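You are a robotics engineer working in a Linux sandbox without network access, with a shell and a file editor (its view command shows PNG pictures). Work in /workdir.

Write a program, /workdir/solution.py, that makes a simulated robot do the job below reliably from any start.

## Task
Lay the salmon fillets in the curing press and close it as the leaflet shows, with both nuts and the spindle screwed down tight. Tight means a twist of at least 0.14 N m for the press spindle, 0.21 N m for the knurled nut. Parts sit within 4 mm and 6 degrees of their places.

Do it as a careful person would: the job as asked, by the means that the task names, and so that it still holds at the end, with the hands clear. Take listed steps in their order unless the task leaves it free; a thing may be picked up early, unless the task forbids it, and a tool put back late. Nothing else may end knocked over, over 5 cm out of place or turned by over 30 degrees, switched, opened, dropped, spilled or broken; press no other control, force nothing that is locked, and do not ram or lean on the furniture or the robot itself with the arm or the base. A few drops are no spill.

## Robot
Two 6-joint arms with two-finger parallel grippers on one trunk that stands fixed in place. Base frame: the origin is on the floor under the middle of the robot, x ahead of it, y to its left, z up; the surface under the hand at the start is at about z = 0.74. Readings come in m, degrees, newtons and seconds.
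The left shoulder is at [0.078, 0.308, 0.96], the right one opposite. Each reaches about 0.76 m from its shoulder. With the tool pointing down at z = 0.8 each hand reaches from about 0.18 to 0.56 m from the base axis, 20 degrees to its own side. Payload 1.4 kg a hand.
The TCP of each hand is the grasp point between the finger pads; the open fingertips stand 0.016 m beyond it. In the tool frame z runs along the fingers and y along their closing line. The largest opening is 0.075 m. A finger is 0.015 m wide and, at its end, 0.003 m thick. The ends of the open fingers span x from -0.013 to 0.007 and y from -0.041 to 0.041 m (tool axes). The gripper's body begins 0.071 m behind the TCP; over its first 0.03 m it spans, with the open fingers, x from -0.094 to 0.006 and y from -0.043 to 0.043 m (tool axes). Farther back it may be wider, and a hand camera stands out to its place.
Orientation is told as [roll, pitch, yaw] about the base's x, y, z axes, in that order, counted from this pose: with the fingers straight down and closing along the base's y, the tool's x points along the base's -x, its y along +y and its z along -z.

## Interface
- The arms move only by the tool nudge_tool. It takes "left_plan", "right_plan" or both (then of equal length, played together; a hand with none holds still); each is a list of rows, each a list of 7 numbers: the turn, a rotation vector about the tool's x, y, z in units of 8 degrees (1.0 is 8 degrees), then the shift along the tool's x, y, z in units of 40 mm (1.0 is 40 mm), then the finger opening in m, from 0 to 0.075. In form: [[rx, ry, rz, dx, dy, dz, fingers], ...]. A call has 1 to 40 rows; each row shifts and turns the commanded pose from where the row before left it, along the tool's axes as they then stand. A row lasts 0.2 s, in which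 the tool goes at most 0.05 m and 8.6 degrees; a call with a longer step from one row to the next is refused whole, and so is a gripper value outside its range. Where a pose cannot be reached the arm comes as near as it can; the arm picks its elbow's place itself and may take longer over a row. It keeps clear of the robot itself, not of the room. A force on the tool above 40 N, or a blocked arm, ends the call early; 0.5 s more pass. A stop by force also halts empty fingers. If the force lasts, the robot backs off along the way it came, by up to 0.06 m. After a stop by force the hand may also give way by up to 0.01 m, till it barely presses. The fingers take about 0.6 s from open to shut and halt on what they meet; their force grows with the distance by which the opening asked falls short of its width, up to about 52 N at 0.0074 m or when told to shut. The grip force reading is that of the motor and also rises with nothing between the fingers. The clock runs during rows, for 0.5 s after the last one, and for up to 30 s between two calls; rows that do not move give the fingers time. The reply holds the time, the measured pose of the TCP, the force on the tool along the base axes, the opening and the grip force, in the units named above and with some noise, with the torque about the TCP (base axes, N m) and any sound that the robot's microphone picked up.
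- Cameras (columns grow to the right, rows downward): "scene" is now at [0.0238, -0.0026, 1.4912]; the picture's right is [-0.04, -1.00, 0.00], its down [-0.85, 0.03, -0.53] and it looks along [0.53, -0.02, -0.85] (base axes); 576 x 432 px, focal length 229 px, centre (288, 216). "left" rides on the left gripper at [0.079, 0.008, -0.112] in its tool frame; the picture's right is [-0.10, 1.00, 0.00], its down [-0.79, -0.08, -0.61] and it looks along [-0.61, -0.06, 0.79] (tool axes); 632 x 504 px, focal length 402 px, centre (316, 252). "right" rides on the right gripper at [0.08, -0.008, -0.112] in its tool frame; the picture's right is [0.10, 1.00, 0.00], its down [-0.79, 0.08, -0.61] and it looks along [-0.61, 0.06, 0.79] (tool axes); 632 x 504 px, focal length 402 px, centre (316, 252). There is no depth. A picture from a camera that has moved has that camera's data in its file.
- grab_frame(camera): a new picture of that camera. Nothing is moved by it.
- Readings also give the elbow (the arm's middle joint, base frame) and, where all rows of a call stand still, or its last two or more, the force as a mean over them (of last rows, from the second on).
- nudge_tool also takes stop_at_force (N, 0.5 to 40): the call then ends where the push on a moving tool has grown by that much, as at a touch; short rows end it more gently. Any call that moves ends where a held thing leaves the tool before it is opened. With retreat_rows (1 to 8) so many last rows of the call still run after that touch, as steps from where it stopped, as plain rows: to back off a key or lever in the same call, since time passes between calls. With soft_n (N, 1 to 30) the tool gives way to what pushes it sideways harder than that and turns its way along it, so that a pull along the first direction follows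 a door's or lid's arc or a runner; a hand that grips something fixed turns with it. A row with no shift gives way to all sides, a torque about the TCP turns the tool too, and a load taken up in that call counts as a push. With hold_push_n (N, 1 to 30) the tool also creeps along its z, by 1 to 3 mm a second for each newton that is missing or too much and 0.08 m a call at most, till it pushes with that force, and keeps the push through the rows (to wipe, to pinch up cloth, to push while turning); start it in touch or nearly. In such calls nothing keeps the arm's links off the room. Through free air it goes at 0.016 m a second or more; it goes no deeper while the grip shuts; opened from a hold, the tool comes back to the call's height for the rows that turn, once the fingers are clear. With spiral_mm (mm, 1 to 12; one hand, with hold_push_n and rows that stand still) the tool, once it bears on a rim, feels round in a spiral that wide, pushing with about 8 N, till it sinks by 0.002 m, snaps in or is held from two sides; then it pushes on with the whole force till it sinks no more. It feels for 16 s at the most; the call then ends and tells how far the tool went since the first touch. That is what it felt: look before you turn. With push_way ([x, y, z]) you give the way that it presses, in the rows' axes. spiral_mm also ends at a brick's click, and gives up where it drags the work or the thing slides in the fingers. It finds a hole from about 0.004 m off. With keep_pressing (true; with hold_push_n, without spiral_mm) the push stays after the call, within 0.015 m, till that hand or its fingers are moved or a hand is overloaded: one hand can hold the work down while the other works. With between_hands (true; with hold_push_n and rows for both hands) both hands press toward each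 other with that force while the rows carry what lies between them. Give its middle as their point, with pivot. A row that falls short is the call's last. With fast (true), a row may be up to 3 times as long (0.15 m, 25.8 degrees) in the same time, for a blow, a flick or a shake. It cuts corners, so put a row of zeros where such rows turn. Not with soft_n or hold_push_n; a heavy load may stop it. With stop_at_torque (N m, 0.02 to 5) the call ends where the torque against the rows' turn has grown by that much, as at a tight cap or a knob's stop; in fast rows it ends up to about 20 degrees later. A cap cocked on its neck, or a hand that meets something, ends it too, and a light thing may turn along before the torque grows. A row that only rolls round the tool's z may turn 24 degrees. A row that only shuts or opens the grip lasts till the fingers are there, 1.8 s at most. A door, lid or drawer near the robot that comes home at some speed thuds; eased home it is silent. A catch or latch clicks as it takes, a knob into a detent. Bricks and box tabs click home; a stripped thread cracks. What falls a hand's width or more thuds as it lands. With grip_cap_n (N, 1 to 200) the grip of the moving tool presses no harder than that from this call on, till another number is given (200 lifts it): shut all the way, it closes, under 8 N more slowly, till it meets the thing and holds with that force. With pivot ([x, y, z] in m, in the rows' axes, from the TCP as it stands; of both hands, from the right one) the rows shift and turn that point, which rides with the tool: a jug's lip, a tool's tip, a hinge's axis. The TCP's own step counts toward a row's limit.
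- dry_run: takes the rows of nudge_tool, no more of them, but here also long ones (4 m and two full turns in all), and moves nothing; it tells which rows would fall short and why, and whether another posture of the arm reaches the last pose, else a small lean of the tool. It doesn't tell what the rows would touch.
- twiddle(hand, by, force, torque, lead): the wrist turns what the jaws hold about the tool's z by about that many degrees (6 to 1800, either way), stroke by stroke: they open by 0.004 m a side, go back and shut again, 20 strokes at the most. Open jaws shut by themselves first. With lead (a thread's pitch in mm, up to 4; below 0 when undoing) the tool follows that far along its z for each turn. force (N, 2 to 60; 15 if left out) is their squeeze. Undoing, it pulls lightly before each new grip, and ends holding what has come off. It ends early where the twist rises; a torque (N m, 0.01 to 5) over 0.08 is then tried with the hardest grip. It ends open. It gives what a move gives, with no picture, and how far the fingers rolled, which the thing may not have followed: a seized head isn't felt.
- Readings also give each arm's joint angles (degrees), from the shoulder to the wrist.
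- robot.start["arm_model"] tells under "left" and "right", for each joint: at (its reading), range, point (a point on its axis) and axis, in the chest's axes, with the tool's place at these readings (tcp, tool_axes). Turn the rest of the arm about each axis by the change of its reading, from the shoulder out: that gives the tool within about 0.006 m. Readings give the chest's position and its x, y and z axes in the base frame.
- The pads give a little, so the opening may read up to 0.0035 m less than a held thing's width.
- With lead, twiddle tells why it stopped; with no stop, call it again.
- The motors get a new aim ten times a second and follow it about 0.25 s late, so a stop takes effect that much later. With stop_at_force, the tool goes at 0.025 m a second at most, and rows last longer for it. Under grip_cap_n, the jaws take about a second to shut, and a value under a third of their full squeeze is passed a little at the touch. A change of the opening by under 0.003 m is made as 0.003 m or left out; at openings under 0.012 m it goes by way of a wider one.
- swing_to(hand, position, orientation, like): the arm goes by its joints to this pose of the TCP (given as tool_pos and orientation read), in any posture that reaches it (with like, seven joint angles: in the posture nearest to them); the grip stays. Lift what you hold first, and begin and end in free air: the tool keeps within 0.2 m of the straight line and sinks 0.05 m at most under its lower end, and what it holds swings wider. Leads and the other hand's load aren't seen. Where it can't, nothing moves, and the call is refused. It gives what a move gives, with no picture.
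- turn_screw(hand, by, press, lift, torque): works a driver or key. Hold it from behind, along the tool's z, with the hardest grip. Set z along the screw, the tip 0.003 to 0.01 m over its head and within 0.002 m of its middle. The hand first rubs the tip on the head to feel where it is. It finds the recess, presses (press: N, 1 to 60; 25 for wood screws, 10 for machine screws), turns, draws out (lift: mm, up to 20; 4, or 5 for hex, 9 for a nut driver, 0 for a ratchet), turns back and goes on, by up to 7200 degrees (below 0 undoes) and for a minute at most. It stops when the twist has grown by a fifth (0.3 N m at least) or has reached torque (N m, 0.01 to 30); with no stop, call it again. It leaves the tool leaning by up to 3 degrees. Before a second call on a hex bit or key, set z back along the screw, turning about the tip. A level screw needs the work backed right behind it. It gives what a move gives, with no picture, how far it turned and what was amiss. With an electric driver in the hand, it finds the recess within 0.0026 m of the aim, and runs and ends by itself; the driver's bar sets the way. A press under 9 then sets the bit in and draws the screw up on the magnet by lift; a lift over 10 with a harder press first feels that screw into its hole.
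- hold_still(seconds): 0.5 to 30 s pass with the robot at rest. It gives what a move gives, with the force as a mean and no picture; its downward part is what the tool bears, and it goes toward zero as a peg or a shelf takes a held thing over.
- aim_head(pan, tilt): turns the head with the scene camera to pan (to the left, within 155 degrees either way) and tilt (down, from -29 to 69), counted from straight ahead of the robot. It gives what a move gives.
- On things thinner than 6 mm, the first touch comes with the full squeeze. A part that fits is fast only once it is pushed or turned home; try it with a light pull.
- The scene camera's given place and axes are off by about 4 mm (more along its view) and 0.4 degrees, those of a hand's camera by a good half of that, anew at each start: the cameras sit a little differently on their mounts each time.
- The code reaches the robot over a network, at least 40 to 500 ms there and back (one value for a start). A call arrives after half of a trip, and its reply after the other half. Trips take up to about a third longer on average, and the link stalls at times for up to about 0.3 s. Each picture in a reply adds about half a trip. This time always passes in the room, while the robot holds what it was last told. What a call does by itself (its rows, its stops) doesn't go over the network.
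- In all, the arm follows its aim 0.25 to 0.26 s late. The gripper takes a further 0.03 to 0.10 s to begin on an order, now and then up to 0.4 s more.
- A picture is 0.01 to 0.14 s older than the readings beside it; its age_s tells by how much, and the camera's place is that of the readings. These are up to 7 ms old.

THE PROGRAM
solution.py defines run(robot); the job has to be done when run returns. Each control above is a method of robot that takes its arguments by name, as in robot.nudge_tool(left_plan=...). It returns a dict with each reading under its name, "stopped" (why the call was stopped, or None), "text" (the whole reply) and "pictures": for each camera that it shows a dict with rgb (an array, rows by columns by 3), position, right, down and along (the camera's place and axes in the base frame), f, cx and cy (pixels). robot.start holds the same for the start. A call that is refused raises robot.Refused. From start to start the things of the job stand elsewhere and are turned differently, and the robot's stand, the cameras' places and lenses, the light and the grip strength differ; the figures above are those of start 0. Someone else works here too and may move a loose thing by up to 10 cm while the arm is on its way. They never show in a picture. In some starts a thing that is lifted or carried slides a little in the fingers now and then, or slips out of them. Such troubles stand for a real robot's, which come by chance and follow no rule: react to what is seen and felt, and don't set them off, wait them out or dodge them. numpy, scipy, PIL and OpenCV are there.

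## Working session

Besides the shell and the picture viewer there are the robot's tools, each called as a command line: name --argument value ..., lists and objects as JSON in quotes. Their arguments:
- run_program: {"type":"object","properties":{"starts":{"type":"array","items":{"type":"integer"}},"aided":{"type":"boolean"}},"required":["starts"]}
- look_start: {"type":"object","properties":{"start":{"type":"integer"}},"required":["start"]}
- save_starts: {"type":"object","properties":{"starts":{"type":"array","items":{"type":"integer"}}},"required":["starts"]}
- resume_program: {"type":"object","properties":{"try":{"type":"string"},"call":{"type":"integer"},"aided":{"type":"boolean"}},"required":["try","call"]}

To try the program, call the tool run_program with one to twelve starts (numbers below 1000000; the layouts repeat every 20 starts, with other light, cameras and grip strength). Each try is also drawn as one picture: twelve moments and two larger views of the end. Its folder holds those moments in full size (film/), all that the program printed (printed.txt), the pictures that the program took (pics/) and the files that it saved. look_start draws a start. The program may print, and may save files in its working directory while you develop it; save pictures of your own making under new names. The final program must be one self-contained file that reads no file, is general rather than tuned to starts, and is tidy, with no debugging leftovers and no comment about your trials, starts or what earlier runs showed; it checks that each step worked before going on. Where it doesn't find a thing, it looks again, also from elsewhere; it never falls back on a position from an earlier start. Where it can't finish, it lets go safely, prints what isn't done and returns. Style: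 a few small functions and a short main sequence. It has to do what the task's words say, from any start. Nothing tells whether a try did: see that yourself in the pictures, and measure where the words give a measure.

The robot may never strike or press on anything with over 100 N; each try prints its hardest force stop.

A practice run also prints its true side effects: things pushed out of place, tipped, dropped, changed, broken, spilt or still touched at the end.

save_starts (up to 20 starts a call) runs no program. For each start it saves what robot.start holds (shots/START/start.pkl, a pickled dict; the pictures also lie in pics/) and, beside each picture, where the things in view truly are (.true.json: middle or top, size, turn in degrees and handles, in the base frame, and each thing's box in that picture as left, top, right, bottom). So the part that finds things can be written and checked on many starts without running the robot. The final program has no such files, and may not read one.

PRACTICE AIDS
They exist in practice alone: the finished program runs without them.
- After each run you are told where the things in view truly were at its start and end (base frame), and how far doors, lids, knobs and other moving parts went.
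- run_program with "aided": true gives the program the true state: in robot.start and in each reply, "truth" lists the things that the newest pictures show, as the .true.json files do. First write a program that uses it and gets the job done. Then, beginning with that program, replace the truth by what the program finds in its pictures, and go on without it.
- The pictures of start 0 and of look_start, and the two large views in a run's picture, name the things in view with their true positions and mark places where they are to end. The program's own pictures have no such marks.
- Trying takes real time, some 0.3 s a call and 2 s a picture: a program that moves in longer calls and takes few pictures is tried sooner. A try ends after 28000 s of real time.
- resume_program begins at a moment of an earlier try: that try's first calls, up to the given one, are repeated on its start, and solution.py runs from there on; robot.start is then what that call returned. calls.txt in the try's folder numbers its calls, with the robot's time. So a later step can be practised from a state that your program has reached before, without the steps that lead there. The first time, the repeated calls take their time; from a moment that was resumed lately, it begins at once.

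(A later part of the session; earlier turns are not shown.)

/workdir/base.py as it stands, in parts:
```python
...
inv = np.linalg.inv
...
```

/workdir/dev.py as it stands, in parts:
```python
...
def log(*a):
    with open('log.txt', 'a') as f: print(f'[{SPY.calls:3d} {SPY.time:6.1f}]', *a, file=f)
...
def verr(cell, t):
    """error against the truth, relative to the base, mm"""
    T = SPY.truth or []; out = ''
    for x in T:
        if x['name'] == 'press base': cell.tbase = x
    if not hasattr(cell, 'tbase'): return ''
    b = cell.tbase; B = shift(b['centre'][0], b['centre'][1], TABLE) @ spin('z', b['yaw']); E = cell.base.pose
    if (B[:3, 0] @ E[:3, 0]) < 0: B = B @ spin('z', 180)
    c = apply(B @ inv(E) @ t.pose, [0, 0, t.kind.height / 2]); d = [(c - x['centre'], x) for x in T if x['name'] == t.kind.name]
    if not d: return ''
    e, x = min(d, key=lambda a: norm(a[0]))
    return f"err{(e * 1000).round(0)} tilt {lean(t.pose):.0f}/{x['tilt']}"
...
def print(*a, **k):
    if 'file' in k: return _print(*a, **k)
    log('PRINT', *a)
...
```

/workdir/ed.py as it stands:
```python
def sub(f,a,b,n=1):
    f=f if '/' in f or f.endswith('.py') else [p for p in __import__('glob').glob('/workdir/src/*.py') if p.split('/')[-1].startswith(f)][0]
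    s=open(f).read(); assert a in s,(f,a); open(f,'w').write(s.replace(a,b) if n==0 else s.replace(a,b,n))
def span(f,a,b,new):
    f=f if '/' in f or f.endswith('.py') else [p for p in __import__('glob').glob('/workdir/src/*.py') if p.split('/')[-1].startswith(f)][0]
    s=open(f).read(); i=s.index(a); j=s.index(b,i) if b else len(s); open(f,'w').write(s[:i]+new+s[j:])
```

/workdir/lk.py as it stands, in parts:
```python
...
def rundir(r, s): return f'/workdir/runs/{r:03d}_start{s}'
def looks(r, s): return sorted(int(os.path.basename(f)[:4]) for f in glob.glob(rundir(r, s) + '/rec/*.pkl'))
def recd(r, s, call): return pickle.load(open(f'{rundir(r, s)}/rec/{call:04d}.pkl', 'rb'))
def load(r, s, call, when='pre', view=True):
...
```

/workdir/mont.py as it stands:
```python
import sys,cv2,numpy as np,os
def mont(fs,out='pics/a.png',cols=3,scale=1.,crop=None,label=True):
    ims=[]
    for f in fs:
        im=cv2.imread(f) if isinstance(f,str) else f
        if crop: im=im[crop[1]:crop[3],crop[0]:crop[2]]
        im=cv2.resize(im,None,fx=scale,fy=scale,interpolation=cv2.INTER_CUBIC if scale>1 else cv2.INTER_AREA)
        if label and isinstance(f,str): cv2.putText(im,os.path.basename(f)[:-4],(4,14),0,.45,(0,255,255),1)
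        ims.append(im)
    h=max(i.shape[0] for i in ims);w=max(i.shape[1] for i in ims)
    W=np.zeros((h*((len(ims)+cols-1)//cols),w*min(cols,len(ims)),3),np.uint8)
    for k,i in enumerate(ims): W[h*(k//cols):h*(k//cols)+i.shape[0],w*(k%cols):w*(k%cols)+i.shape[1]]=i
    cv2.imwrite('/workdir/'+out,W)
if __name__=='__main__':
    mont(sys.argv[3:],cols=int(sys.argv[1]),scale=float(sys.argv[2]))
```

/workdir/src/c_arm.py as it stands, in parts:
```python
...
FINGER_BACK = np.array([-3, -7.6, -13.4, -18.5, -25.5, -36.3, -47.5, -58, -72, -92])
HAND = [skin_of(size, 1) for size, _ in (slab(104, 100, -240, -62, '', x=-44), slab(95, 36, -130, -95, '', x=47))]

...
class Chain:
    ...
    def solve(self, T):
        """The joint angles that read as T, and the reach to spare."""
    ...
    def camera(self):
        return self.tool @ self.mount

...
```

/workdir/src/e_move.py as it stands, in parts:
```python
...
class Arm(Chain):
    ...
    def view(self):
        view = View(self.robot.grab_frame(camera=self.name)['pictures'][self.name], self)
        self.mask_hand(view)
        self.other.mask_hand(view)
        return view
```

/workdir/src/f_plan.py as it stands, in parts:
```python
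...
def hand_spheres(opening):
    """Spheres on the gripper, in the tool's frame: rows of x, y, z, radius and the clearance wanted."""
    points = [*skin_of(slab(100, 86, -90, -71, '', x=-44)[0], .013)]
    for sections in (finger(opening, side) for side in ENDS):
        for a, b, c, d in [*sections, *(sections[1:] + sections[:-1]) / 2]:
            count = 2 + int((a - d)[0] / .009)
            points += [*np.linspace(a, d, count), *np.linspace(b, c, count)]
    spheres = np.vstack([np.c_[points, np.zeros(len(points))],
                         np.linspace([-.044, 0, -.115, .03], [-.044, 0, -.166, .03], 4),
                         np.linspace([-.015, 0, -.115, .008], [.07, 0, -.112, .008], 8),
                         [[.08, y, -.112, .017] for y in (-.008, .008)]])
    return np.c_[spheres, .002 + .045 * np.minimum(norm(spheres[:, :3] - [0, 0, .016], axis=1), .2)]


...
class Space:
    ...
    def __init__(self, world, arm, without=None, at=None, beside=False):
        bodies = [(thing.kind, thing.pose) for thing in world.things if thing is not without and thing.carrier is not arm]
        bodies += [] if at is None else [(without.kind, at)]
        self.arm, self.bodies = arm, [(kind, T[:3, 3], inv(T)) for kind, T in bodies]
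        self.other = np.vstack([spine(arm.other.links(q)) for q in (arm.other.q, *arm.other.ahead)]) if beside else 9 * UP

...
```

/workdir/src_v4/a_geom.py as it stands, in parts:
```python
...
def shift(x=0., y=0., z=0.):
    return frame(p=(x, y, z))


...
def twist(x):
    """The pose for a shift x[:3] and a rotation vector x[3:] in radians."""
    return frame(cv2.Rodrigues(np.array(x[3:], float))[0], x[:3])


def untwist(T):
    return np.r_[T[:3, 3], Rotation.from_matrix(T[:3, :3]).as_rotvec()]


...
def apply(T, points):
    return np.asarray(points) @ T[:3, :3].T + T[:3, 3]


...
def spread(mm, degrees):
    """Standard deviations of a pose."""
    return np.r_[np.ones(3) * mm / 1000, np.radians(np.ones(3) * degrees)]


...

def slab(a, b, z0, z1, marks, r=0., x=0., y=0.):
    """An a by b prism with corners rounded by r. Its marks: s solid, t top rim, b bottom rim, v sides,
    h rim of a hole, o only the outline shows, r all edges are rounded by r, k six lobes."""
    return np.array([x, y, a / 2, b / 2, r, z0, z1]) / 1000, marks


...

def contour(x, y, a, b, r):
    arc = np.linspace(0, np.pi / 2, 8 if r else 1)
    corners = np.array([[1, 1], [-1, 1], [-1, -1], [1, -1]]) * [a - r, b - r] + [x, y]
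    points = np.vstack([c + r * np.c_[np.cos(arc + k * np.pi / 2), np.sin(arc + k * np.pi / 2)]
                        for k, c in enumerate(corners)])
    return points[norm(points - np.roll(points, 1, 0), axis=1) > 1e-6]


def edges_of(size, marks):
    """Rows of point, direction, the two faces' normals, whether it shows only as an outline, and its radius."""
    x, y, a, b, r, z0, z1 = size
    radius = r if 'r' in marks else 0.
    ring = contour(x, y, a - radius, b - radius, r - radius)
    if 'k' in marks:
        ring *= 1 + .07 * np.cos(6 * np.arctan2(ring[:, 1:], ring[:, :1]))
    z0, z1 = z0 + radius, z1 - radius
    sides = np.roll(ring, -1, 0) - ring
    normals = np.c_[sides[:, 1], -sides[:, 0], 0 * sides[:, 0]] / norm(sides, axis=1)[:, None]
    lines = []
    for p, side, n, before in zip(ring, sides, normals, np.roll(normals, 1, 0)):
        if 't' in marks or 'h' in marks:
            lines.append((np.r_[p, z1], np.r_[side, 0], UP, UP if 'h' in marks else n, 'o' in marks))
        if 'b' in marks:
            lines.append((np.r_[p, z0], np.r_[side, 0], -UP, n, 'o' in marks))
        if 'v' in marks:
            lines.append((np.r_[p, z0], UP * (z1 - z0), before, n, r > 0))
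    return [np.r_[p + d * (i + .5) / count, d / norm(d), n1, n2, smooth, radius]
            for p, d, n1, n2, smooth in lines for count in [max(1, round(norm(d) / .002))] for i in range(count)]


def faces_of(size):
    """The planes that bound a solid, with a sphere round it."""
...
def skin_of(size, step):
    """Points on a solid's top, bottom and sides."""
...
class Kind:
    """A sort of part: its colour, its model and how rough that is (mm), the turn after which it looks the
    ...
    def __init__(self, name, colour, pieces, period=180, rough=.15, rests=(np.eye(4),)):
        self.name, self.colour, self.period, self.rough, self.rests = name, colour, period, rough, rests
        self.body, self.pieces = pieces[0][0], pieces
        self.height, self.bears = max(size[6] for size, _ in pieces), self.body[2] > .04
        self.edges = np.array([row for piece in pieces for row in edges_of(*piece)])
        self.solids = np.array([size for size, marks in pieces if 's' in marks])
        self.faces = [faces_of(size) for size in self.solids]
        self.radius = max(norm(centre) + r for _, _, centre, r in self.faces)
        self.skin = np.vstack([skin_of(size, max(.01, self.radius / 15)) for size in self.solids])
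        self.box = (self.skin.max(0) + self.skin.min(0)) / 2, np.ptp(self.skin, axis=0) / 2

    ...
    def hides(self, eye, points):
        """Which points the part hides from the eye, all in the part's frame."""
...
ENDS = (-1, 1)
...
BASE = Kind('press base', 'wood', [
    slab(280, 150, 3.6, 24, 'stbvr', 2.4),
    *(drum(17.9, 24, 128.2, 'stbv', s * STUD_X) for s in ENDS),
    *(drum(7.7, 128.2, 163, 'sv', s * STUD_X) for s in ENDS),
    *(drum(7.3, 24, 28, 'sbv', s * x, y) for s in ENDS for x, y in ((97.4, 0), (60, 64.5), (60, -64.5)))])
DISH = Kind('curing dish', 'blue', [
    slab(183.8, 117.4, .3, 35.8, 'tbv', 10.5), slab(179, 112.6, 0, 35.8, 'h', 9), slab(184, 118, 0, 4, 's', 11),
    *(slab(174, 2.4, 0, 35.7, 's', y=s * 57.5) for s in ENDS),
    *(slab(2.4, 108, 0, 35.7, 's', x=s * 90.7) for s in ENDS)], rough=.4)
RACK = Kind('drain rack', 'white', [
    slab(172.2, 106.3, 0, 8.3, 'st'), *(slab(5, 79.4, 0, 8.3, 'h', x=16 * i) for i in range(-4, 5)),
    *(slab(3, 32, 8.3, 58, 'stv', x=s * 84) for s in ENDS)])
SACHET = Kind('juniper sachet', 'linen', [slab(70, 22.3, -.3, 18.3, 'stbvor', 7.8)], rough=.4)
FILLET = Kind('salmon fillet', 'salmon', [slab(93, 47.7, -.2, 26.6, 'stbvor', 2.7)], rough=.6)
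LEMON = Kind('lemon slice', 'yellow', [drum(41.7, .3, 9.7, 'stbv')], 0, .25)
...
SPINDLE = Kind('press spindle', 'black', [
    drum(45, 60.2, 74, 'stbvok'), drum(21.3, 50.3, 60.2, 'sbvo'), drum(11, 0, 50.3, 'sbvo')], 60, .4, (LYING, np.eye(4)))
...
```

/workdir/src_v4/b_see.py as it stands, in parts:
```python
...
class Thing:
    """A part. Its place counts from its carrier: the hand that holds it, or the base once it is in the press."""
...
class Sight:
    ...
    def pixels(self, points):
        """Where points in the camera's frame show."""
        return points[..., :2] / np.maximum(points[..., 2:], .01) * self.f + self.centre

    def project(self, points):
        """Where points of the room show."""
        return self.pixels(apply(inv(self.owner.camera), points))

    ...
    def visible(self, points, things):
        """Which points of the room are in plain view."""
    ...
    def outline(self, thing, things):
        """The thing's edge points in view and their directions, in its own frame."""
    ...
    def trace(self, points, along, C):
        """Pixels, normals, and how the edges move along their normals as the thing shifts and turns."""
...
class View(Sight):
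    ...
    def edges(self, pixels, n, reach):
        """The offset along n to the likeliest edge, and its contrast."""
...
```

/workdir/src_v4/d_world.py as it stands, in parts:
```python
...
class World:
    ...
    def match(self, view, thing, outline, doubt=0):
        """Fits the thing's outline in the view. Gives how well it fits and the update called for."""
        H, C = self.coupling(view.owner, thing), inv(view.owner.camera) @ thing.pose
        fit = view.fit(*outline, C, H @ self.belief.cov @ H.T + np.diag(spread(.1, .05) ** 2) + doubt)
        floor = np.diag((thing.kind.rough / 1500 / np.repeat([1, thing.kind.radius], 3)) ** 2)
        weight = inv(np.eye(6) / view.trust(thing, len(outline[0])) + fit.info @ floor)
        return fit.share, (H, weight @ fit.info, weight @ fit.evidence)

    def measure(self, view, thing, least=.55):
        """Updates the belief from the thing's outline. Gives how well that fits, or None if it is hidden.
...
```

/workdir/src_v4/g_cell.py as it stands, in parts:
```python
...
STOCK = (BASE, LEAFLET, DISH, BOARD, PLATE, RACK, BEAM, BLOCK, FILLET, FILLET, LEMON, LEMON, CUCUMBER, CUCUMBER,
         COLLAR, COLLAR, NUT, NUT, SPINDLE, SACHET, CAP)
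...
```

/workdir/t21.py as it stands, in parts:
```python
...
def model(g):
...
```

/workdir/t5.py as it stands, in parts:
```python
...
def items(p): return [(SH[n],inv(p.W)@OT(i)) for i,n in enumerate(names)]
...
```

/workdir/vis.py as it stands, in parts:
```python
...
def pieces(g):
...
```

View /workdir/pics/a.png

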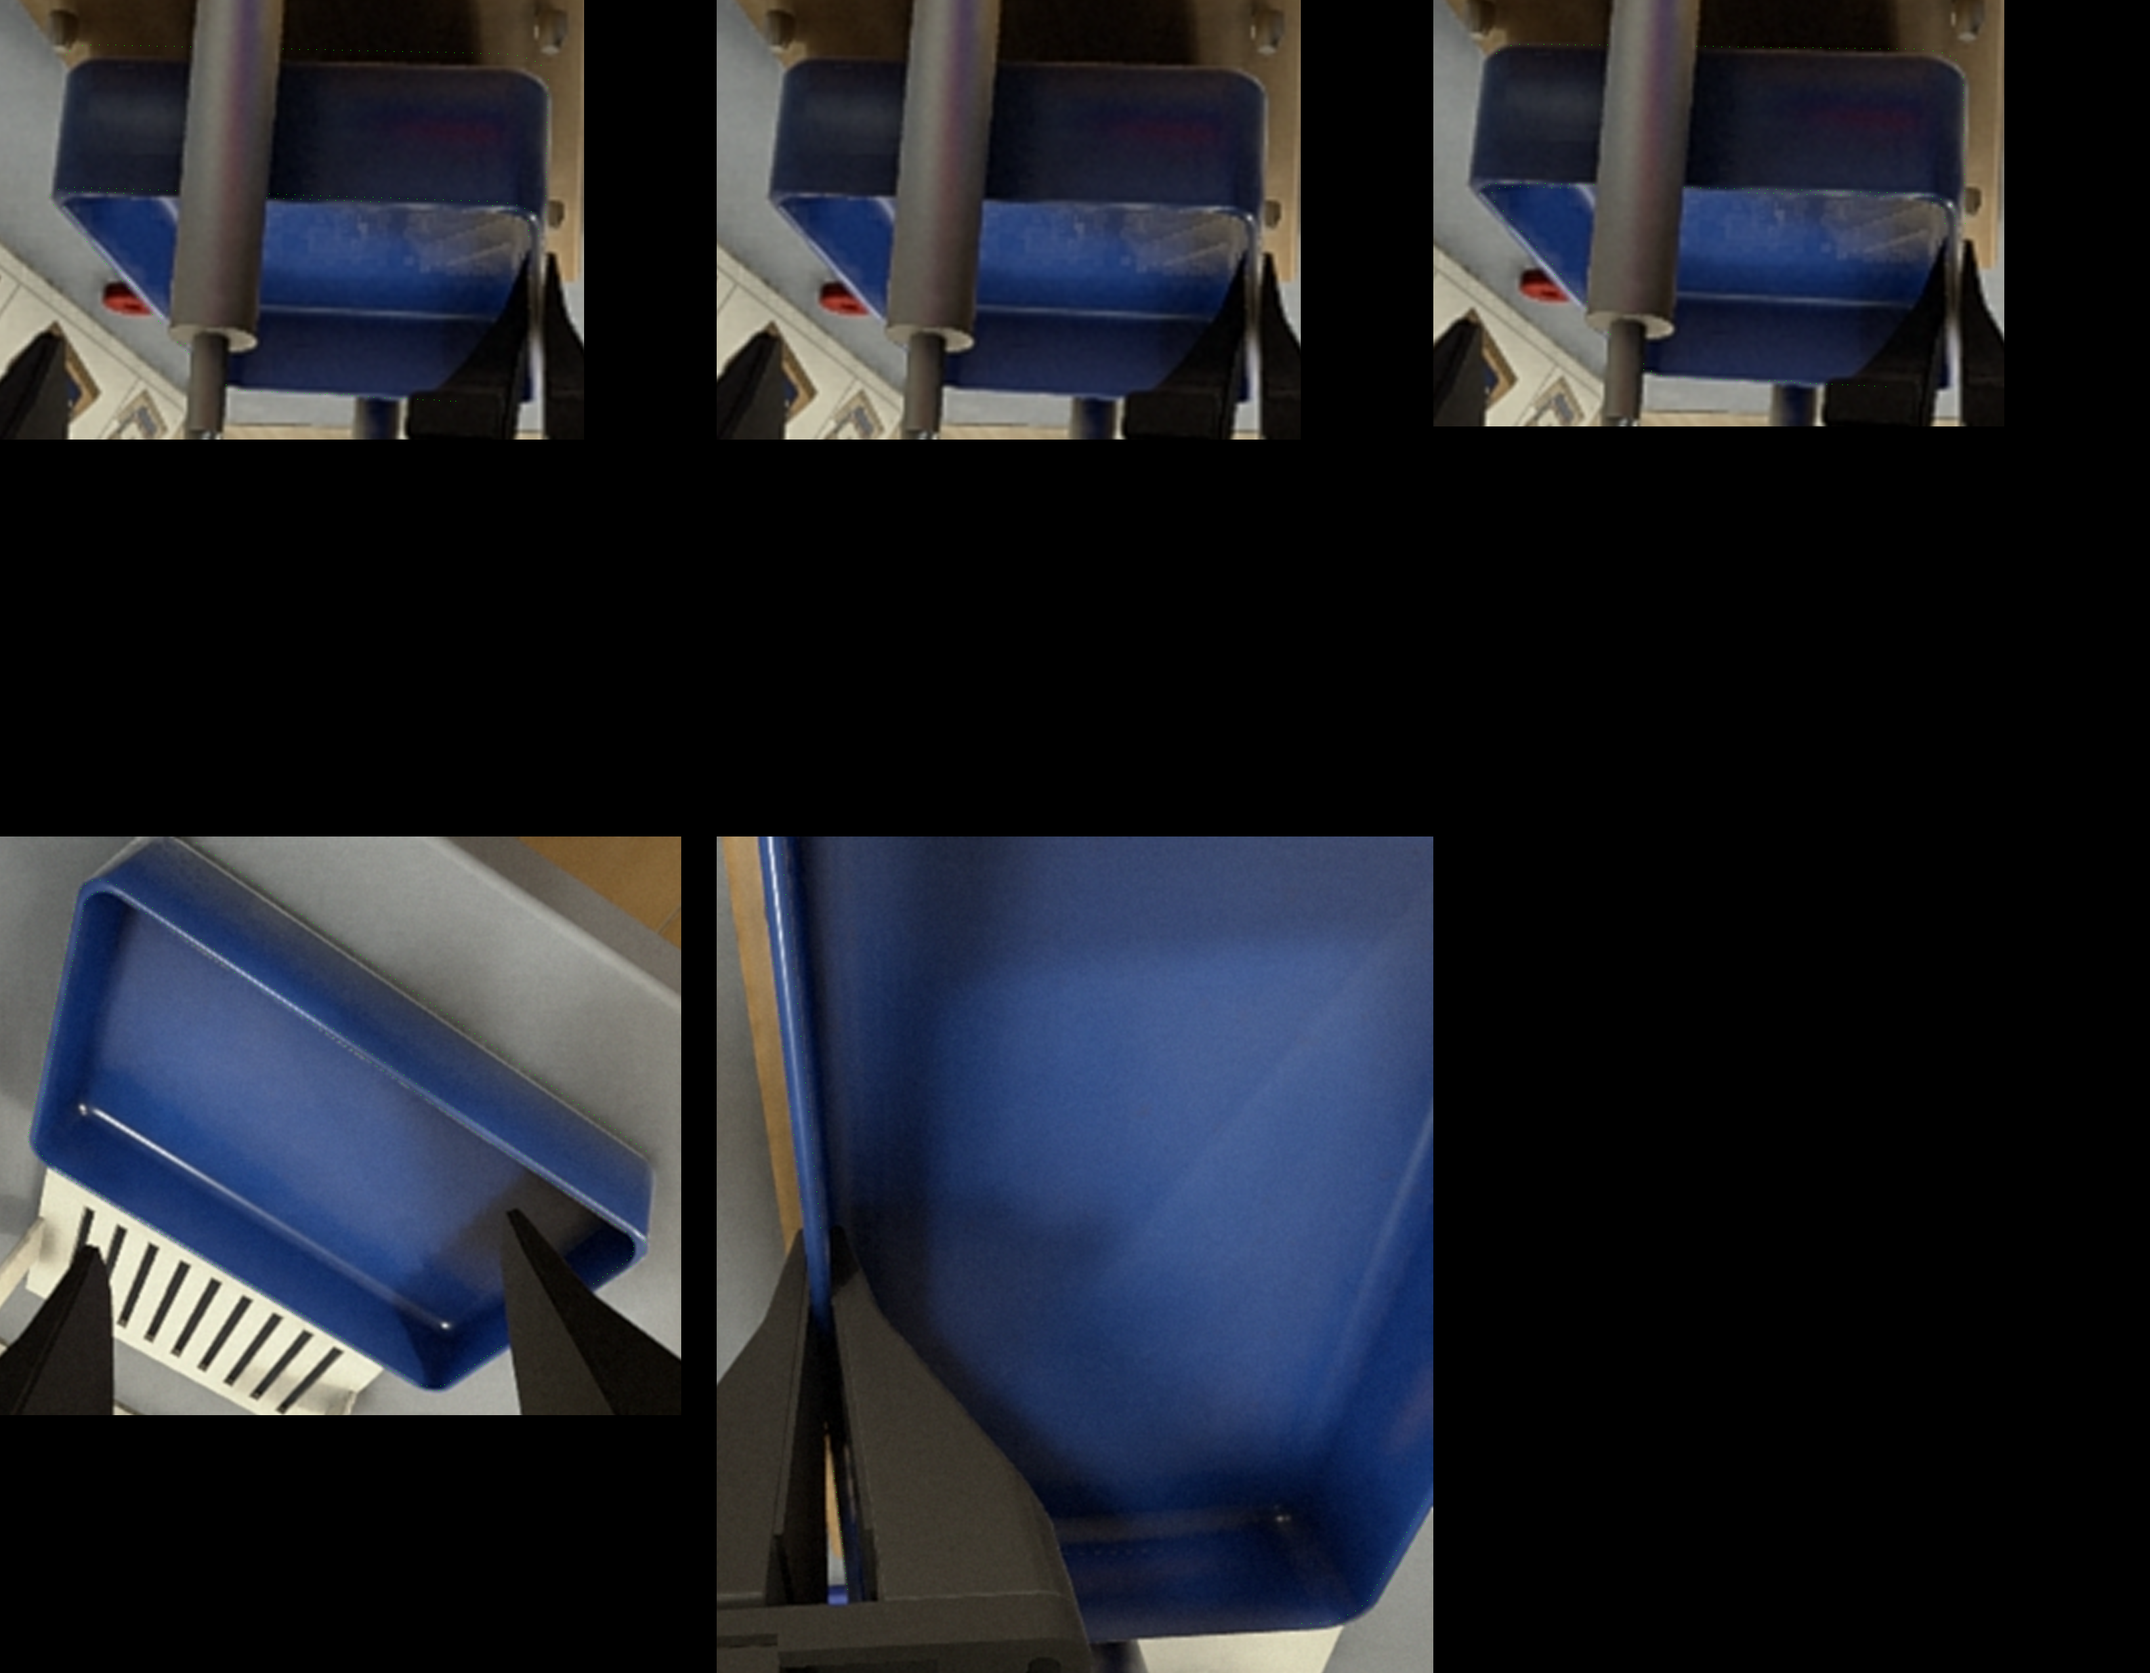

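```bash
cd /workdir && cp -r src src_v5 && cat > e3.py <<'E'
from ed import *
span('a_', 'def slab(', 'def contour', '''Piece = collections.namedtuple('Piece', 'size marks rounding')


def slab(a, b, z0, z1, marks, r=0., x=0., y=0., rounding=0.):
    """An a by b prism with corners rounded by r and rims by the rounding. Its marks: s solid, t top rim,
    b bottom rim, v sides, h rim of a hole, o only the outline shows, k six lobes."""
    return Piece(np.array([x, y, a / 2, b / 2, r, z0, z1]) / 1000, marks, rounding / 1000)


def drum(d, z0, z1, marks, x=0., rounding=0., y=0.):
    return slab(d, d, z0, z1, marks, d / 2, x, y, rounding)


''')
sub('a_', "def edges_of(size, marks):", "def edges_of(size, marks, radius):")
sub('a_', "    radius = r if 'r' in marks else 0.\n", "")
sub('a_', "self.body, self.pieces = pieces[0][0], pieces\n        self.height, self.bears = max(size[6] for size, _ in pieces), self.body[2] > .04", "self.body, self.bears = pieces[0].size, pieces[0].size[2] > .04")
sub('a_', "[size for size, marks in pieces if 's' in marks]", "[piece.size for piece in pieces if 's' in piece.marks]")
sub('a_', "'stbvr', 2.4)", "'stbv', 2.4, rounding=2.4)")
sub('a_', "'sbv', s * x, y)", "'sbv', s * x, y=y)")
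sub('a_', "'stbvor', 7.8)", "'stbvo', 7.8, rounding=7.8)")
sub('a_', "'stbvor', 2.7)", "'stbvo', 2.7, rounding=2.7)")
sub('c_', "[skin_of(size, 1) for size, _ in (", "[skin_of(piece.size, 1) for piece in (")
sub('f_', "x=-44)[0], .013)", "x=-44).size, .013)")
sub('dev.py', "t.kind.height / 2", "t.kind.solids[:, 6].max() / 2")
E
python3 e3.py; grep -n "\.height\|\.pieces" src/* dev.py lib.py
cat > cal.py <<'E'
"""shape calibration on recorded looks"""
from lk import *
def gather(kind, runs, least=.6, most=60, far=.46, pick=None, count=30):
    out=[]
    for r,s in runs:
        for call in looks(r,s):
            R=recd(r,s,call)
            for i,sh in R['shares'].items():
                if STOCK[i] is kind and sh>least and (pick is None or pick(R,i)): out.append((r,s,call,i))
    np.random.default_rng(0).shuffle(out); res=[]
    for r,s,call,i in out:
        cell,arm,v,R=load(r,s,call,'post'); t=cell.stock[i]
        if norm(t.pose[:3,3]-arm.camera[:3,3])>far or len(v.outline(t,cell.world.things)[0])<count: continue
        o=type('O',(),{})(); o.camera=arm.camera.copy(); v.owner=o; v.grain=None
        res.append((v,Thing(kind,t.pose.copy()),[Thing(x.kind,x.pose.copy()) for x in cell.world.things if x is not t],(r,s,call),t.pose.copy()))
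        if len(res)>=most: break
    return res
def outl(view,thing,others,R,k=None):
    pose=thing.pose; C=inv(view.owner.camera)@pose
    points,along,n1,n2=(R[:,i:i+3] for i in (0,3,6,9)); rays=inv(C)[:3,3]-points
    first,second=(rays*n1).sum(1)>0,(rays*n2).sum(1)>0
    out=np.where((first==second)[:,None],n1+n2,np.cross(along,rays)); out*=(np.sign((out*(n1+n2)).sum(1))/(norm(out,axis=1)+1e-9))[:,None]
    points=points+out*R[:,13:]
    if k is not None: return points[k]
    k=np.flatnonzero(np.where(R[:,12]>0,first!=second,first|second))
    cells=np.round(view.pixels(apply(C,points[k]))/2.5).astype(int)@[1,9999]; k=k[np.unique(cells,return_index=True)[1]]
    if thing.kind is SPINDLE: k=k[~thing.kind.hides(inv(C)[:3,3],(points+.0025*out-rays)[k])]
    k=k[view.visible(apply(pose,points[k]),others+[thing]*(not R[0,12]))]
    return k,points[k],along[k]
def calibrate(kind,model,G,known,data,sigma=spread(3,1.5),reaches=(5,4,4,3,3,3,2,2,2)):
    G=dict(G); keys=list(G); g0=np.array([G[k] for k in keys],float); ng=len(keys)
    rows=lambda p:np.array([r for piece in p for r in edges_of(*piece)])
    for v,t,others,tag,T0 in data: t.place=T0.copy()
    for it,reach in enumerate(reaches):
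        M=model(**G); R=rows(M); dR={}
        kind.solids=np.array([p.size for p in M if 's' in p.marks]); kind.faces=[faces_of(s) for s in kind.solids]; kind.edges=R
        ids=np.concatenate([[j]*len(edges_of(*p)) for j,p in enumerate(M)])
        for j,key in enumerate(keys):
            for e in (.003,-.003):
                r2=rows(model(**{**G,key:G[key]+e}))
                if r2.shape==R.shape: dR[j]=(r2,e); break
        H=np.diag([1/known.get(k,3)**2 if it>0 else 1e6 for k in keys]); b=-H@(np.array([G[k] for k in keys])-g0); keep=[]; res=[]; sh=[]
        for v,t,others,tag,T0 in data:
            k,P,D=outl(v,t,others,R)
            if len(k)<8: keep.append(None); continue
            C=inv(v.owner.camera)@t.pose; u,n,J=v.trace(P,D,C); d,c=v.edges(u,n,reach)
            w=np.minimum(c/.06,1)**2/(1+(d/(.4*reach))**2)**2*min(1,60/len(k))
            S=np.zeros((len(k),ng))
            for j,(r2,e) in dR.items(): S[:,j]=(((outl(v,t,others,r2,k)-P)/e)*J[:,:3]).sum(1)
            pr=np.diag(sigma**-2.); A=J.T@(J*w[:,None])+pr; B=J.T@(S*w[:,None]); g=J.T@(w*d)-pr@untwist(inv(T0)@t.pose)
            H=H+S.T@(S*w[:,None])-B.T@solve(A,B); b=b+S.T@(w*d)-B.T@solve(A,g); keep.append((A,B,g))
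            res.append(np.c_[ids[k],d,c]); sh.append(np.mean(np.minimum(c/.03,1)**2*(abs(d)<1.2)))
        dx=solve(H,b)
        for j,k in enumerate(keys): G[k]+=dx[j]
        for (v,t,*_),x in zip(data,keep):
            if x: t.place=t.place@twist(solve(x[0],x[2]-x[1]@dx))
    res=np.vstack(res)
    print(kind.name,len(data),{k:round(float(v),1) for k,v in G.items()},'share',round(np.mean(sh),3))
    print('  ',' '.join(f'{j}: n{(res[:,0]==j).sum()} med{np.median(abs(res[(res[:,0]==j)&(res[:,2]>.03),1])):.2f} c{np.mean(res[res[:,0]==j,2]>.03):.2f};' for j in np.unique(res[:,0]).astype(int)))
    return G
def sheet(data,n=8,size=420,cols=4):
    ims=[]
    for v,t,others,tag,_ in data[:n]:
        u=v.project(apply(t.pose,v.outline(t,others+[t])[0])); a=np.clip(u.min(0)-8,0,None).astype(int); b=np.minimum(u.max(0)+8,[632,504]).astype(int); S=size/(b-a).max()
        im=cv2.resize((255*(v.rgb[a[1]:b[1],a[0]:b[0],::-1]/255)**.7).astype(np.uint8),None,fx=S,fy=S,interpolation=cv2.INTER_CUBIC)
        for p in (u-a+.5)*S-.5: cv2.circle(im,tuple(int(x) for x in p.round()),1,(0,255,0),-1)
        cv2.putText(im,str(tag),(4,14),0,.45,(0,255,255),1); ims.append(im)
    mont(ims,cols=cols)
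RUNS=[(24,s) for s in (0,1,2,3,5,9)]
E
cat > t33.py <<'E'
from cal import *
data=gather(DISH,RUNS,.55,70,pick=lambda R,i:R['post']['things'][5][0][2,3]<.76 and R['post']['things'][5][1] is None and R['post']['things'][8][1] is None)
def m0(l,w,r,z0,e,z1,il,iw,ir,zi,et):
    return [slab(l,w,0,z1,'tv',r,rounding=et)._replace(size=slab(l,w,e-et+z0,z1,'',r).size), slab(il,iw,0,zi,'h',ir), slab(l,w,z0,30,'bo',r,rounding=e), slab(176,110,0,4,'s',9),
    *(slab(166,2.4,4,35,'s',y=s*57.2) for s in ENDS),*(slab(2.4,100,4,35,'s',x=s*90.2) for s in ENDS)]
G=calibrate(DISH,m0,dict(l=184,w=118,r=10.5,z0=0,e=4,z1=36,il=179,iw=113,ir=9,zi=35.8,et=.8),dict(l=.1,w=.1),data)
sheet(data,8)
E
time python3 t33.py
```

```text
curing dish 70 {'l': 184.0, 'w': 118.0, 'r': 9.8, 'z0': -1.2, 'e': 4.7, 'z1': 35.4, 'il': 180.8, 'iw': 113.2, 'ir': 8.3, 'zi': 35.6, 'et': -0.1} share 0.845
   0: n9416 med0.25 c0.95; 1: n6312 med0.48 c0.90; 2: n2898 med0.21 c0.97;
real	0m14.044s
user	0m12.439s
sys	0m0.936s
```

View /workdir/pics/a.png

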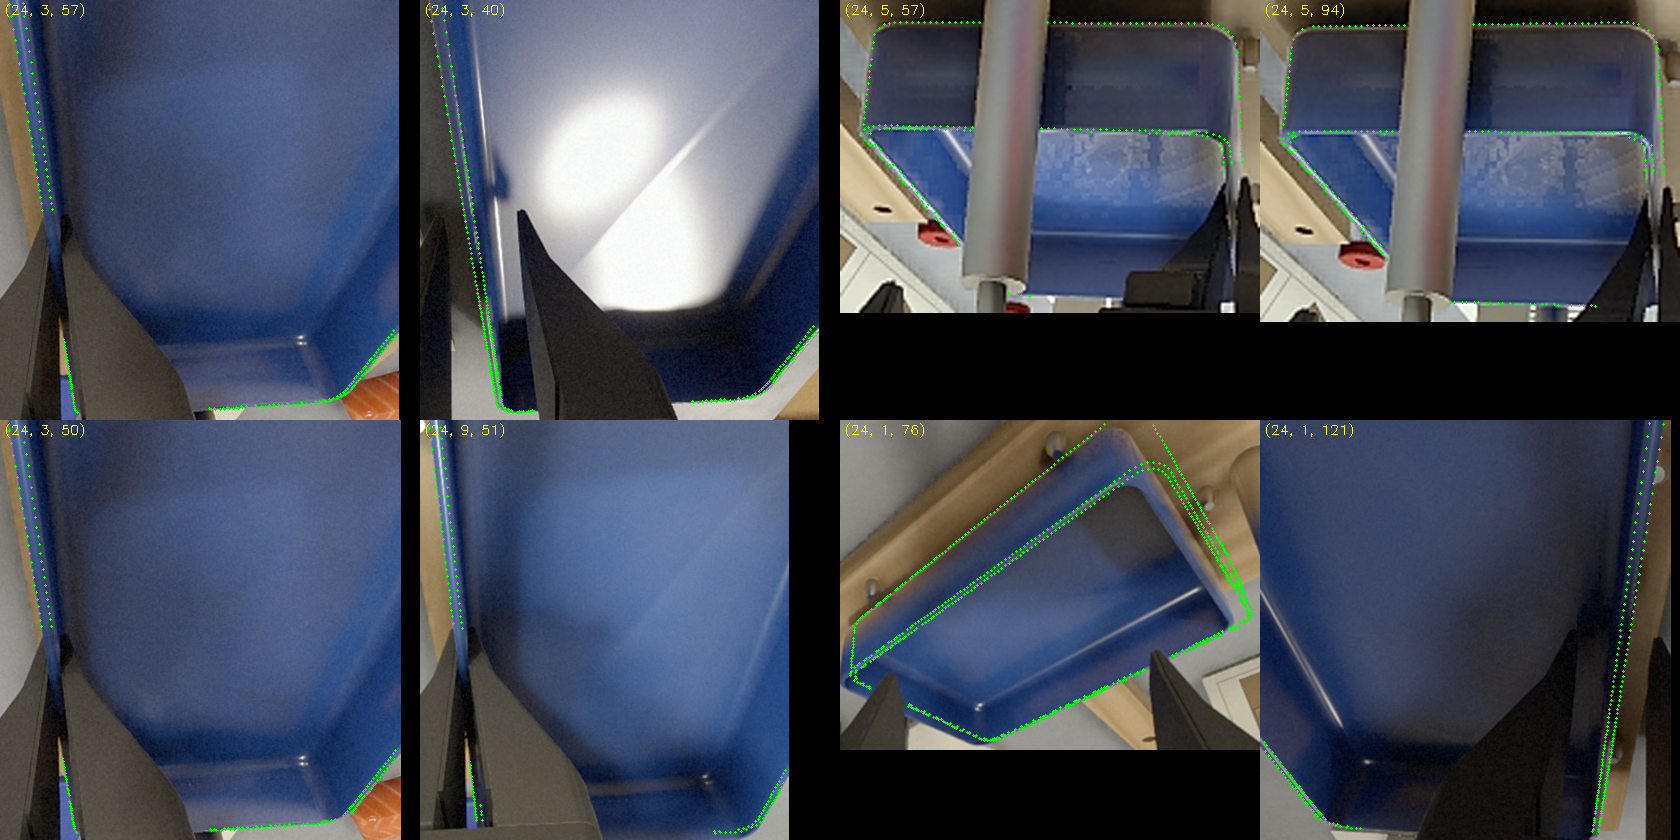

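```bash
cd /workdir && cat > t34.py <<'E'
from cal import *
import re
def logged(r,s,name):
    for l in open(rundir(r,s)+'/log.txt'):
        m=re.match(r'\[\s*(\d+) .*look (.) .*? '+name+r' (\S+) err\[(.*?)\] tilt (\d+)/(\d+)',l)
        if m: yield int(m[1]),m[2],np.array(m[4].split(),float)/1000,int(m[5]),int(m[6])
cases=[]
for r,s in RUNS:
    have=set(looks(r,s))
    for call,a,err,te,tt in logged(r,s,'dish'):
        if call in have and tt<=1 and te<=1:
            cell,arm,v,R=load(r,s,call,'post'); t=cell.stock[2]
            if t.carrier is arm: continue
            cases.append((r,s,call,v,R,shift(*-err)@t.pose))
print(len(cases))
walls=[slab(176,110,0,4,'s',9),*(slab(166,2.4,4,35.5,'s',y=s*57.4) for s in ENDS),*(slab(2.4,100,4,35.5,'s',x=s*90.4) for s in ENDS)]
V={'old':([slab(183.8, 117.4, .3, 35.8, 'tbv', 10.5), slab(179, 112.6, 0, 35.8, 'h', 9), slab(184, 118, 0, 4, 's', 11),*(slab(174, 2.4, 0, 35.7, 's', y=s * 57.5) for s in ENDS),*(slab(2.4, 108, 0, 35.7, 's', x=s * 90.7) for s in ENDS)],.4),
'nobottom':([slab(184,118,5,35.5,'tv',10),slab(180,113.2,0,35.6,'h',8.3),*walls],.4),
'round4':([slab(184,118,5,35.5,'tv',10),slab(180,113.2,0,35.6,'h',8.3),slab(184,118,0,30,'bo',10,rounding=4),*walls],.4),
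'round6':([slab(184,118,5,35.5,'tv',10),slab(180,113.2,0,35.6,'h',8.3),slab(184,118,0,30,'bo',10,rounding=6),*walls],.4),
'round4 nohole':([slab(184,118,5,35.5,'tv',10),slab(184,118,0,30,'bo',10,rounding=4),*walls],.4),
'nobottom r.8':([slab(184,118,5,35.5,'tv',10),slab(180,113.2,0,35.6,'h',8.3),*walls],.8),
'round4 r.8':([slab(184,118,5,35.5,'tv',10),slab(180,113.2,0,35.6,'h',8.3),slab(184,118,0,30,'bo',10,rounding=4),*walls],.8)}
for name,(pieces,rough) in V.items():
    DISH.__init__('curing dish','blue',pieces,rough=rough); E=[]; S=[]; F=[]
    for r,s,call,v,R,T in cases:
        cell,arm,_,_=load(r,s,call,'post',False); t=cell.stock[2]; w=cell.world; v.owner=arm
        t.place=inv(t.carrier.pose)@T if t.carrier else T
        o=v.outline(t,w.things)
        if len(o[0])<40: continue
        fit=v.fit(*o,inv(arm.camera)@t.pose,np.diag(spread(4,1.5)**2)); F.append(norm(fit.error[:3])*1000)
        before=inv(cell.base.pose)@t.pose
        S.append(w.measure(v,t)); E.append(norm((inv(cell.base.pose)@t.pose-before)[:3,3])*1000)
    print(f'{name:15s} share {np.mean(S):.2f} low {np.percentile(S,10):.2f} drift',np.percentile(E,[50,75,90,100]).round(1),'free',np.percentile(F,[50,75,90,100]).round(1))
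E
time python3 t34.py
```

```text
67
old             share 0.80 low 0.70 drift [ 0.6  1.5  8.  12.6] free [ 7.3  9.  12.1 12.6]
nobottom        share 0.84 low 0.76 drift [0.3 0.7 1.  1.7] free [2.1 2.5 3.  6. ]
round4          share 0.85 low 0.78 drift [0.3 0.7 0.9 5.4] free [ 2.1  3.   4.6 10.1]
round6          share 0.83 low 0.77 drift [0.3 0.5 1.  2.8] free [1.5 2.8 3.8 8.9]
round4 nohole   share 0.91 low 0.82 drift [0.4 0.8 1.  6.1] free [ 2.3  3.9  5.2 11.1]
nobottom r.8    share 0.84 low 0.76 drift [0.2 0.5 0.7 1.3] free [2.1 2.5 3.  6. ]
round4 r.8      share 0.85 low 0.78 drift [0.2 0.5 0.6 4.3] free [ 2.1  3.   4.6 10.1]
real	1m39.047s
user	1m58.514s
sys	0m0.658s
```

```bash
cd /workdir && python3 - <<'E'
from ed import *
span('a_', "DISH = Kind(", "RACK = Kind", '''DISH = Kind('curing dish', 'blue', [
    slab(184, 118, 5, 35.5, 'tv', 10), slab(180, 113.2, 0, 35.6, 'h', 8.3), slab(180, 114, 0, 4, 's', 9),
    *(slab(170, 2.4, 2, 35.5, 's', y=s * 57.5) for s in ENDS),
    *(slab(2.4, 104, 2, 35.5, 's', x=s * 90.5) for s in ENDS)], rough=.6)
''')
E
cat > errs.py <<'E'
import sys,re,glob,numpy as np,collections
D=collections.defaultdict(list)
for f in sorted(glob.glob(f'/workdir/runs/{int(sys.argv[1]):03d}_start*/log.txt')):
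    s=f.split('start')[1].split('/')[0]
    for l in open(f):
        m=re.match(r'\[\s*(\d+) .*look (.) \S+ \S+ (\w+) (\S+) err\[(.*?)\] tilt (\d+)/(\d+)(.*)',l)
        if m: D[m[3],'hand' if 'inhand' in m[8] else 'seat' if 'off' in m[8] else 'table'].append((np.linalg.norm(np.array(m[5].split(),float)),float(m[4]),f'{s}:{m[1]}'))
for k,v in sorted(D.items()):
    e=np.array([x[:2] for x in v]); print(*k,len(v),'err',np.percentile(e[:,0],[50,80,95]).round(1),'share',np.percentile(e[:,1],[10,50]).round(2),*[f'{x[2]}={x[0]:.0f}' for x in sorted(v)[::-1][:7] if x[0]>4])
E
python3 errs.py 24
```

```text
beam hand 112 err [1.  1.7 3.1] share [0.93 0.97] 2:574=27 2:582=26 2:578=26
beam seat 10 err [1.  1.4 1.4] share [0.95 0.98]
beam table 37 err [ 1.   1.4 27.8] share [0.92 0.98] 2:568=28 2:566=28 2:570=28 3:557=4
cap hand 52 err [1.4 2.2 2.6] share [0.71 0.89] 3:508=6
cap seat 10 err [2.1 3.  3.2] share [0.82 0.88]
cap table 22 err [2.2 3.  3.3] share [0.78 0.92] 3:489=4
collar hand 152 err [ 1.4  9.8 11.3] share [0.54 0.84] 2:656=16 2:655=13 2:689=11 2:680=11 2:688=11 2:681=11 2:709=11
collar seat 16 err [1.  1.4 1.5] share [0.9  0.96]
collar table 30 err [1.  1.5 8.5] share [0.79 0.94] 2:629=11 2:631=9 2:635=7
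cucumb hand 96 err [1.  1.4 3. ] share [0.76 0.89] 5:312=5
cucumb seat 24 err [0.5 1.  1. ] share [0.89 0.95]
cucumb table 33 err [1.4 2.2 2.4] share [0.84 0.93]
dish hand 116 err [3.6 7.3 9.5] share [0.68 0.81] 9:105=14 0:55=11 9:98=11 9:94=11 9:102=10 9:55=10 9:88=10
dish seat 35 err [ 4.2 10.  13.9] share [0.64 0.76] 9:111=14 9:114=14 9:67=14 1:76=11 1:73=11 5:68=10 5:72=10
dish table 18 err [1.  1.2 1.5] share [0.73 0.78]
fillet hand 141 err [1.4 3.5 8.1] share [0.77 0.89] 1:491=267 1:509=21 1:515=18 1:513=15 2:145=10 2:143=9 1:209=9
fillet seat 48 err [1.4 2.8 4.1] share [0.78 0.91] 0:179=6 1:496=4 1:475=4
fillet table 36 err [1.4 2.2 5.7] share [0.76 0.86] 5:182=8 3:174=7 3:170=5 1:196=4
lemon hand 96 err [ 1.   2.2 11.7] share [0.7  0.84] 2:316=17 2:312=17 2:307=12 2:308=12 2:304=12 2:305=12 2:302=11
lemon seat 20 err [0.  1.  1.1] share [0.88 0.93]
lemon table 33 err [1.  2.2 2.9] share [0.74 0.87] 2:322=7
nut hand 26 err [1.4 2.2 3.2] share [-1.    0.94]
nut seat 31 err [1.4 1.7 2.2] share [0.97 0.99]
nut table 6 err [1.4 1.4 1.4] share [0.96 0.98]
plate hand 42 err [1.  1.4 1.4] share [0.7  0.82]
plate seat 10 err [0.  0.2 1. ] share [0.8  0.86]
plate table 15 err [0.  1.1 1.4] share [0.74 0.8 ]
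rack hand 75 err [1.  1.4 3.4] share [0.76 0.9 ] 9:191=28 9:192=14 9:172=10
rack seat 10 err [0. 1. 1.] share [0.94 0.96]
rack table 21 err [0.  1.4 2. ] share [0.81 0.93]
sachet hand 80 err [ 1.4  7.8 23.9] share [0.66 0.86] 1:363=31 1:367=25 1:369=25 1:370=24 1:381=24 1:366=23 1:382=23
sachet seat 29 err [5.9 7.6 9.2] share [0.78 0.89] 1:587=9 1:589=9 1:596=9 1:585=9 1:583=9 1:591=8 1:593=7
sachet table 15 err [0. 1. 1.] share [0.84 0.91]
spindl hand 14 err [1.8 3.1 9.9] share [0.66 0.75] 3:1188=16 3:1148=6
spindl seat 44 err [13.5 14.5 14.5] share [0.52 0.59] 3:1450=15 3:1315=14 3:1410=14 3:1278=14 3:1416=14 3:1303=14 3:1233=14
spindl table 10 err [4.2 4.5 4.8] share [0.54 0.68] 3:1132=5 3:1123=4 3:1125=4 3:1141=4 3:1129=4 3:1138=4
```

```bash
cd /workdir && cat > lg.sh <<'E'
#!/bin/bash
# lg.sh run start from to
awk -v a=$3 -v b=$4 '{n=$0; sub(/^\[ */,"",n); split(n,x," "); if (x[1]+0>=a && x[1]+0<=b) print}' /workdir/runs/$(printf %03d $1)_start$2/log.txt | sed -E -e 's/^\[ *([0-9]+) +[0-9.]+\]/\1/' -e 's/look (.) [0-9.]+s/\1/' -e 's/ \| low:$//' -e 's/\[ +/[/g' -e 's/ +/ /g' -e 's/\.( |\])/\1/g' | cut -c1-170
E
chmod +x lg.sh; ./lg.sh 24 2 280 322; echo; ./lg.sh 24 2 560 590; echo; ./lg.sh 24 2 626 658
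```

```text
281 r w75.1 cucumb 0.93 err[0 -1 0] tilt 0/0 off [-1.8 0.5 0.2] turn 0.2 lean 0.2
281 SEATED cucumb [-1.8 0.5 0.2] turn 0.2 lean 0.2
282 SNAP 3 cucumber slice
282 view r lemon dist 0.22 az 176 el 66 2s
286 r w75.1 lemon 0.85 err[-0 -1 0] tilt 0/0
286 TAKE lemon [418.2 -322.4 748.5] right cost 0.6 tilt 10 swing 0 open 55 at [0 0 6]
288 r w54.0 lemon 0.88 err[-0 -1 0] tilt 0/0
289 trim [-1.9 -2.7 0.4]3.4 -> [1.2 -1.3 0 ]1.8 1 calls
291 r w54.0 lemon 0.90 err[-0 -1 0] tilt 0/0
295 trim [-3.8 -0.7 -2.2]4.0 -> [-0.1 -1.1 0.5]1.1 4 calls
298 r w36.2 lemon 0.70 err[5 -2 -6] tilt 5/0 inhand [-2.5 0.1 25.2]
302 r w36.2 lemon 0.76 err[6 -0 -9] tilt 3/6 inhand [-3.7 0.5 27.6] off [0.8 -4 24.4] turn 0.1 lean 3.3
302 view l lemon dist 0.35 az 102 el 21 1s
304 r w36.2 lemon 0.72 err[6 -0 -10] tilt 4/6 inhand [-3.9 0.6 28.2] off [0.9 -4.2 23.6] turn 0.1 lean 4.0
305 l w75.1 lemon 0.42 err[6 -0 -10] tilt 4/6 inhand [-3.9 0.6 28.2] off [0.9 -4.2 23.6] turn 0.1 lean 4.0 | low: lemon0.4
306 trim [-4.2 -0.5 6.4]5.8 -> [1 -0.1 2.3]2.0 1 calls
307 r w36.2 lemon 0.72 err[7 0 -10] tilt 4/6 inhand [-4.1 0.6 28.5] off [-1.3 0.8 27.5] turn 0.2 lean 4.2
308 l w75.1 lemon 0.36 err[7 0 -10] tilt 4/6 inhand [-4.1 0.6 28.5] off [-1.3 0.9 27.5] turn 0.2 lean 4.2 | low: lemon0.4 cucumb0.4 spindl0.5
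308 PRINT lemon slice: the lemon slice has shifted in the hand
308 SPOT [335 -52.4 740 ] 57 4s
312 r w36.2 lemon 0.87 err[4 6 -15] tilt 22/10 inhand [-7.9 0.9 33.4]
312 PRINT lemon slice: the right arm cannot reach that far
312 SPOT [361 -29 740] 142 8s
316 r w36.2 lemon 0.98 err[-1 1 -17] tilt 1/31 inhand [-8 0.7 33.4]
320 view r lemon dist 0.22 az -78 el 66 2s
322 r w75.1 lemon 0.51 err[-1 7 -0] tilt 0/0 | low: lemon0.5
322 TAKE lemon [357.3 -33.4 740 ] right cost 0.8 tilt 10 swing -0 open 55 at [0 0 6]

560 trim [4.1 0.8 3 ]4.5 -> [1.4 0.2 0.2]1.5 2 calls
564 view r beam dist 0.28 az -138 el 22 2s
566 r w75.1 beam 0.74 err[19 21 -0] tilt 1/0 | low: rack0.5 block0.0
566 TAKE beam [582.7 -234.6 739.8] right cost 1.7 tilt 20 swing 0 open 51 at [-25 0 11]
568 r w51.0 beam 0.73 err[18 22 -0] tilt 1/0 | low: rack0.3
570 r w51.0 beam 0.79 err[18 21 -1] tilt 0/0
571 trim [1.5 0.7 0.1]1.6 -> [1.1 -0.8 -0.5]1.5 1 calls
574 r w37.8 beam 0.76 err[17 21 0] tilt 0/0 inhand [-19.5 0 27.8] | low: rack0.4
578 r w37.8 beam 0.75 err[2 26 -1] tilt 0/0 inhand [-19.3 0 27.8] off [-2.8 -0.4 49.1] turn 0.2 lean 0.2
578 view l beam dist 0.34 az 139 el 22 1s
582 r w37.8 beam 0.77 err[2 26 -1] tilt 0/0 inhand [-19.2 0 27.7] off [-2.8 -0.5 49.2] turn 0.2 lean 0.2
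583 l w75.1 beam 0.89 err[1 -1 -1] tilt 0/0 inhand [6.8 -1.3 19.1] off [-30.2 -1.5 48.9] turn 0.0 lean 0.2 | low: rack0.5
584 trim [1.1 30.2 2.1]30.3 -> [-1.7 0.9 -3.5]2.7 1 calls
585 r w37.8 beam 0.90 err[-0 1 -0] tilt 1/1 inhand [6.1 -0.1 18.4] off [-0.4 -1 55.4] turn 0.1 lean 0.7
586 l w75.1 beam 0.97 err[-0 0 0] tilt 1/1 inhand [6.5 -0.1 18.1] off [-1.6 -1 56.1] turn 0.1 lean 0.7 | low: rack0.5
588 trim [-0.8 1.7 -5.1]3.6 -> [0.7 1.2 2.1]2.1 2 calls
590 r w37.8 beam 0.92 err[-1 -2 2] tilt 2/2 inhand [6.4 -0.1 18.2] off [0.2 -1.2 46.5] turn -0.0 lean 2.4

626 SNAP 6 press beam
626 SEATED beam [-0.9 0.3 -0.3] turn -0.0 lean 0.1
627 view l collar dist 0.22 az 166 el 48 2s
629 l w75.1 collar 0.97 err[-10 -5 0] tilt 0/0
629 PRINT collar: the collar has moved
629 view l collar dist 0.22 az 163 el 48 2s
631 l w75.1 collar 0.93 err[-8 -5 0] tilt 0/0
631 TAKE collar [612.6 160.2 739.8] left cost 1.4 tilt 45 swing 0 open 41 at [0 0 5.2]
633 l w41.0 collar 0.91 err[1 -0 0] tilt 0/0
633 PRINT collar: the collar has moved
633 view l collar dist 0.22 az 169 el 48 2s
635 l w75.1 collar 0.98 err[-7 -2 0] tilt 0/0
635 TAKE collar [614.1 163.9 739.8] left cost 1.1 tilt 45 swing 0 open 50 at [0 0 5.2]
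637 l w50.0 collar 0.94 err[0 1 0] tilt 0/0
638 trim [7.1 4.9 -3.2]9.0 -> [-1.1 0.2 -2.5]1.8 1 calls
640 l w50.0 collar 0.66 err[0 1 0] tilt 0/0
641 trim [-2.5 0.1 -1.8]2.7 -> [0.4 1.1 -0.2]1.2 1 calls
644 l w25.9 collar 0.86 err[-5 1 -1] tilt 12/0 inhand [12.7 -0 13.1]
647 l w25.9 collar 0.76 err[-3 4 -0] tilt 11/12 inhand [11.3 0 11.5] off [-0.5 4.2 34 ] turn -0.1 lean 10.6
647 view r collar dist 0.35 az -155 el 30 1s
649 l w25.9 collar 0.78 err[-3 4 -0] tilt 11/12 inhand [11.4 0.1 11.1] off [-0.2 4.5 34.3] turn -0.1 lean 10.7
650 r w74.8 collar 0.71 err[0 -0 -0] tilt 12/12 inhand [8.5 -0.1 15.7] off [-4.4 0.6 34.3] turn -0.0 lean 11.6
651 trim [1 4.3 -3.3]5.6 -> [-1.2 0.6 -2.1]3.1 1 calls
652 l w25.9 collar 0.81 err[-5 6 0] tilt 10/12 inhand [12.3 -0.3 9.5] off [4.5 4.3 32.8] turn 0.2 lean 10.4 | low: base0.5
653 r w74.8 collar 0.73 err[-0 -0 -0] tilt 12/12 inhand [8.3 -0.7 16.1] off [-1.1 -0.5 32.4] turn 0.1 lean 11.7
655 l w25.9 collar 0.72 err[-13 -2 -1] tilt 11/1 inhand [11.9 -0.9 15.1] off [1.7 -0.4 21 ] turn -0.4 lean 11.5 | low: base0.2 spindl0.4
656 r w74.8 collar 0.83 err[-16 3 -0] tilt 12/1 inhand [15.1 -0.9 9.8] off [6.5 2.9 22.4] turn -0.2 lean 11.9
657 trim [2.4 -6.7 -1.4]7.7 -> [1.2 0.5 0.8]1.4 1 calls
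658 l w25.1 collar 0.57 err[-7 6 -2] tilt 2/5 inhand [14.4 -1 9.1] off [0.1 1.7 20.6] turn -0.1 lean 1.7 | low: base0.5 board0.2
```

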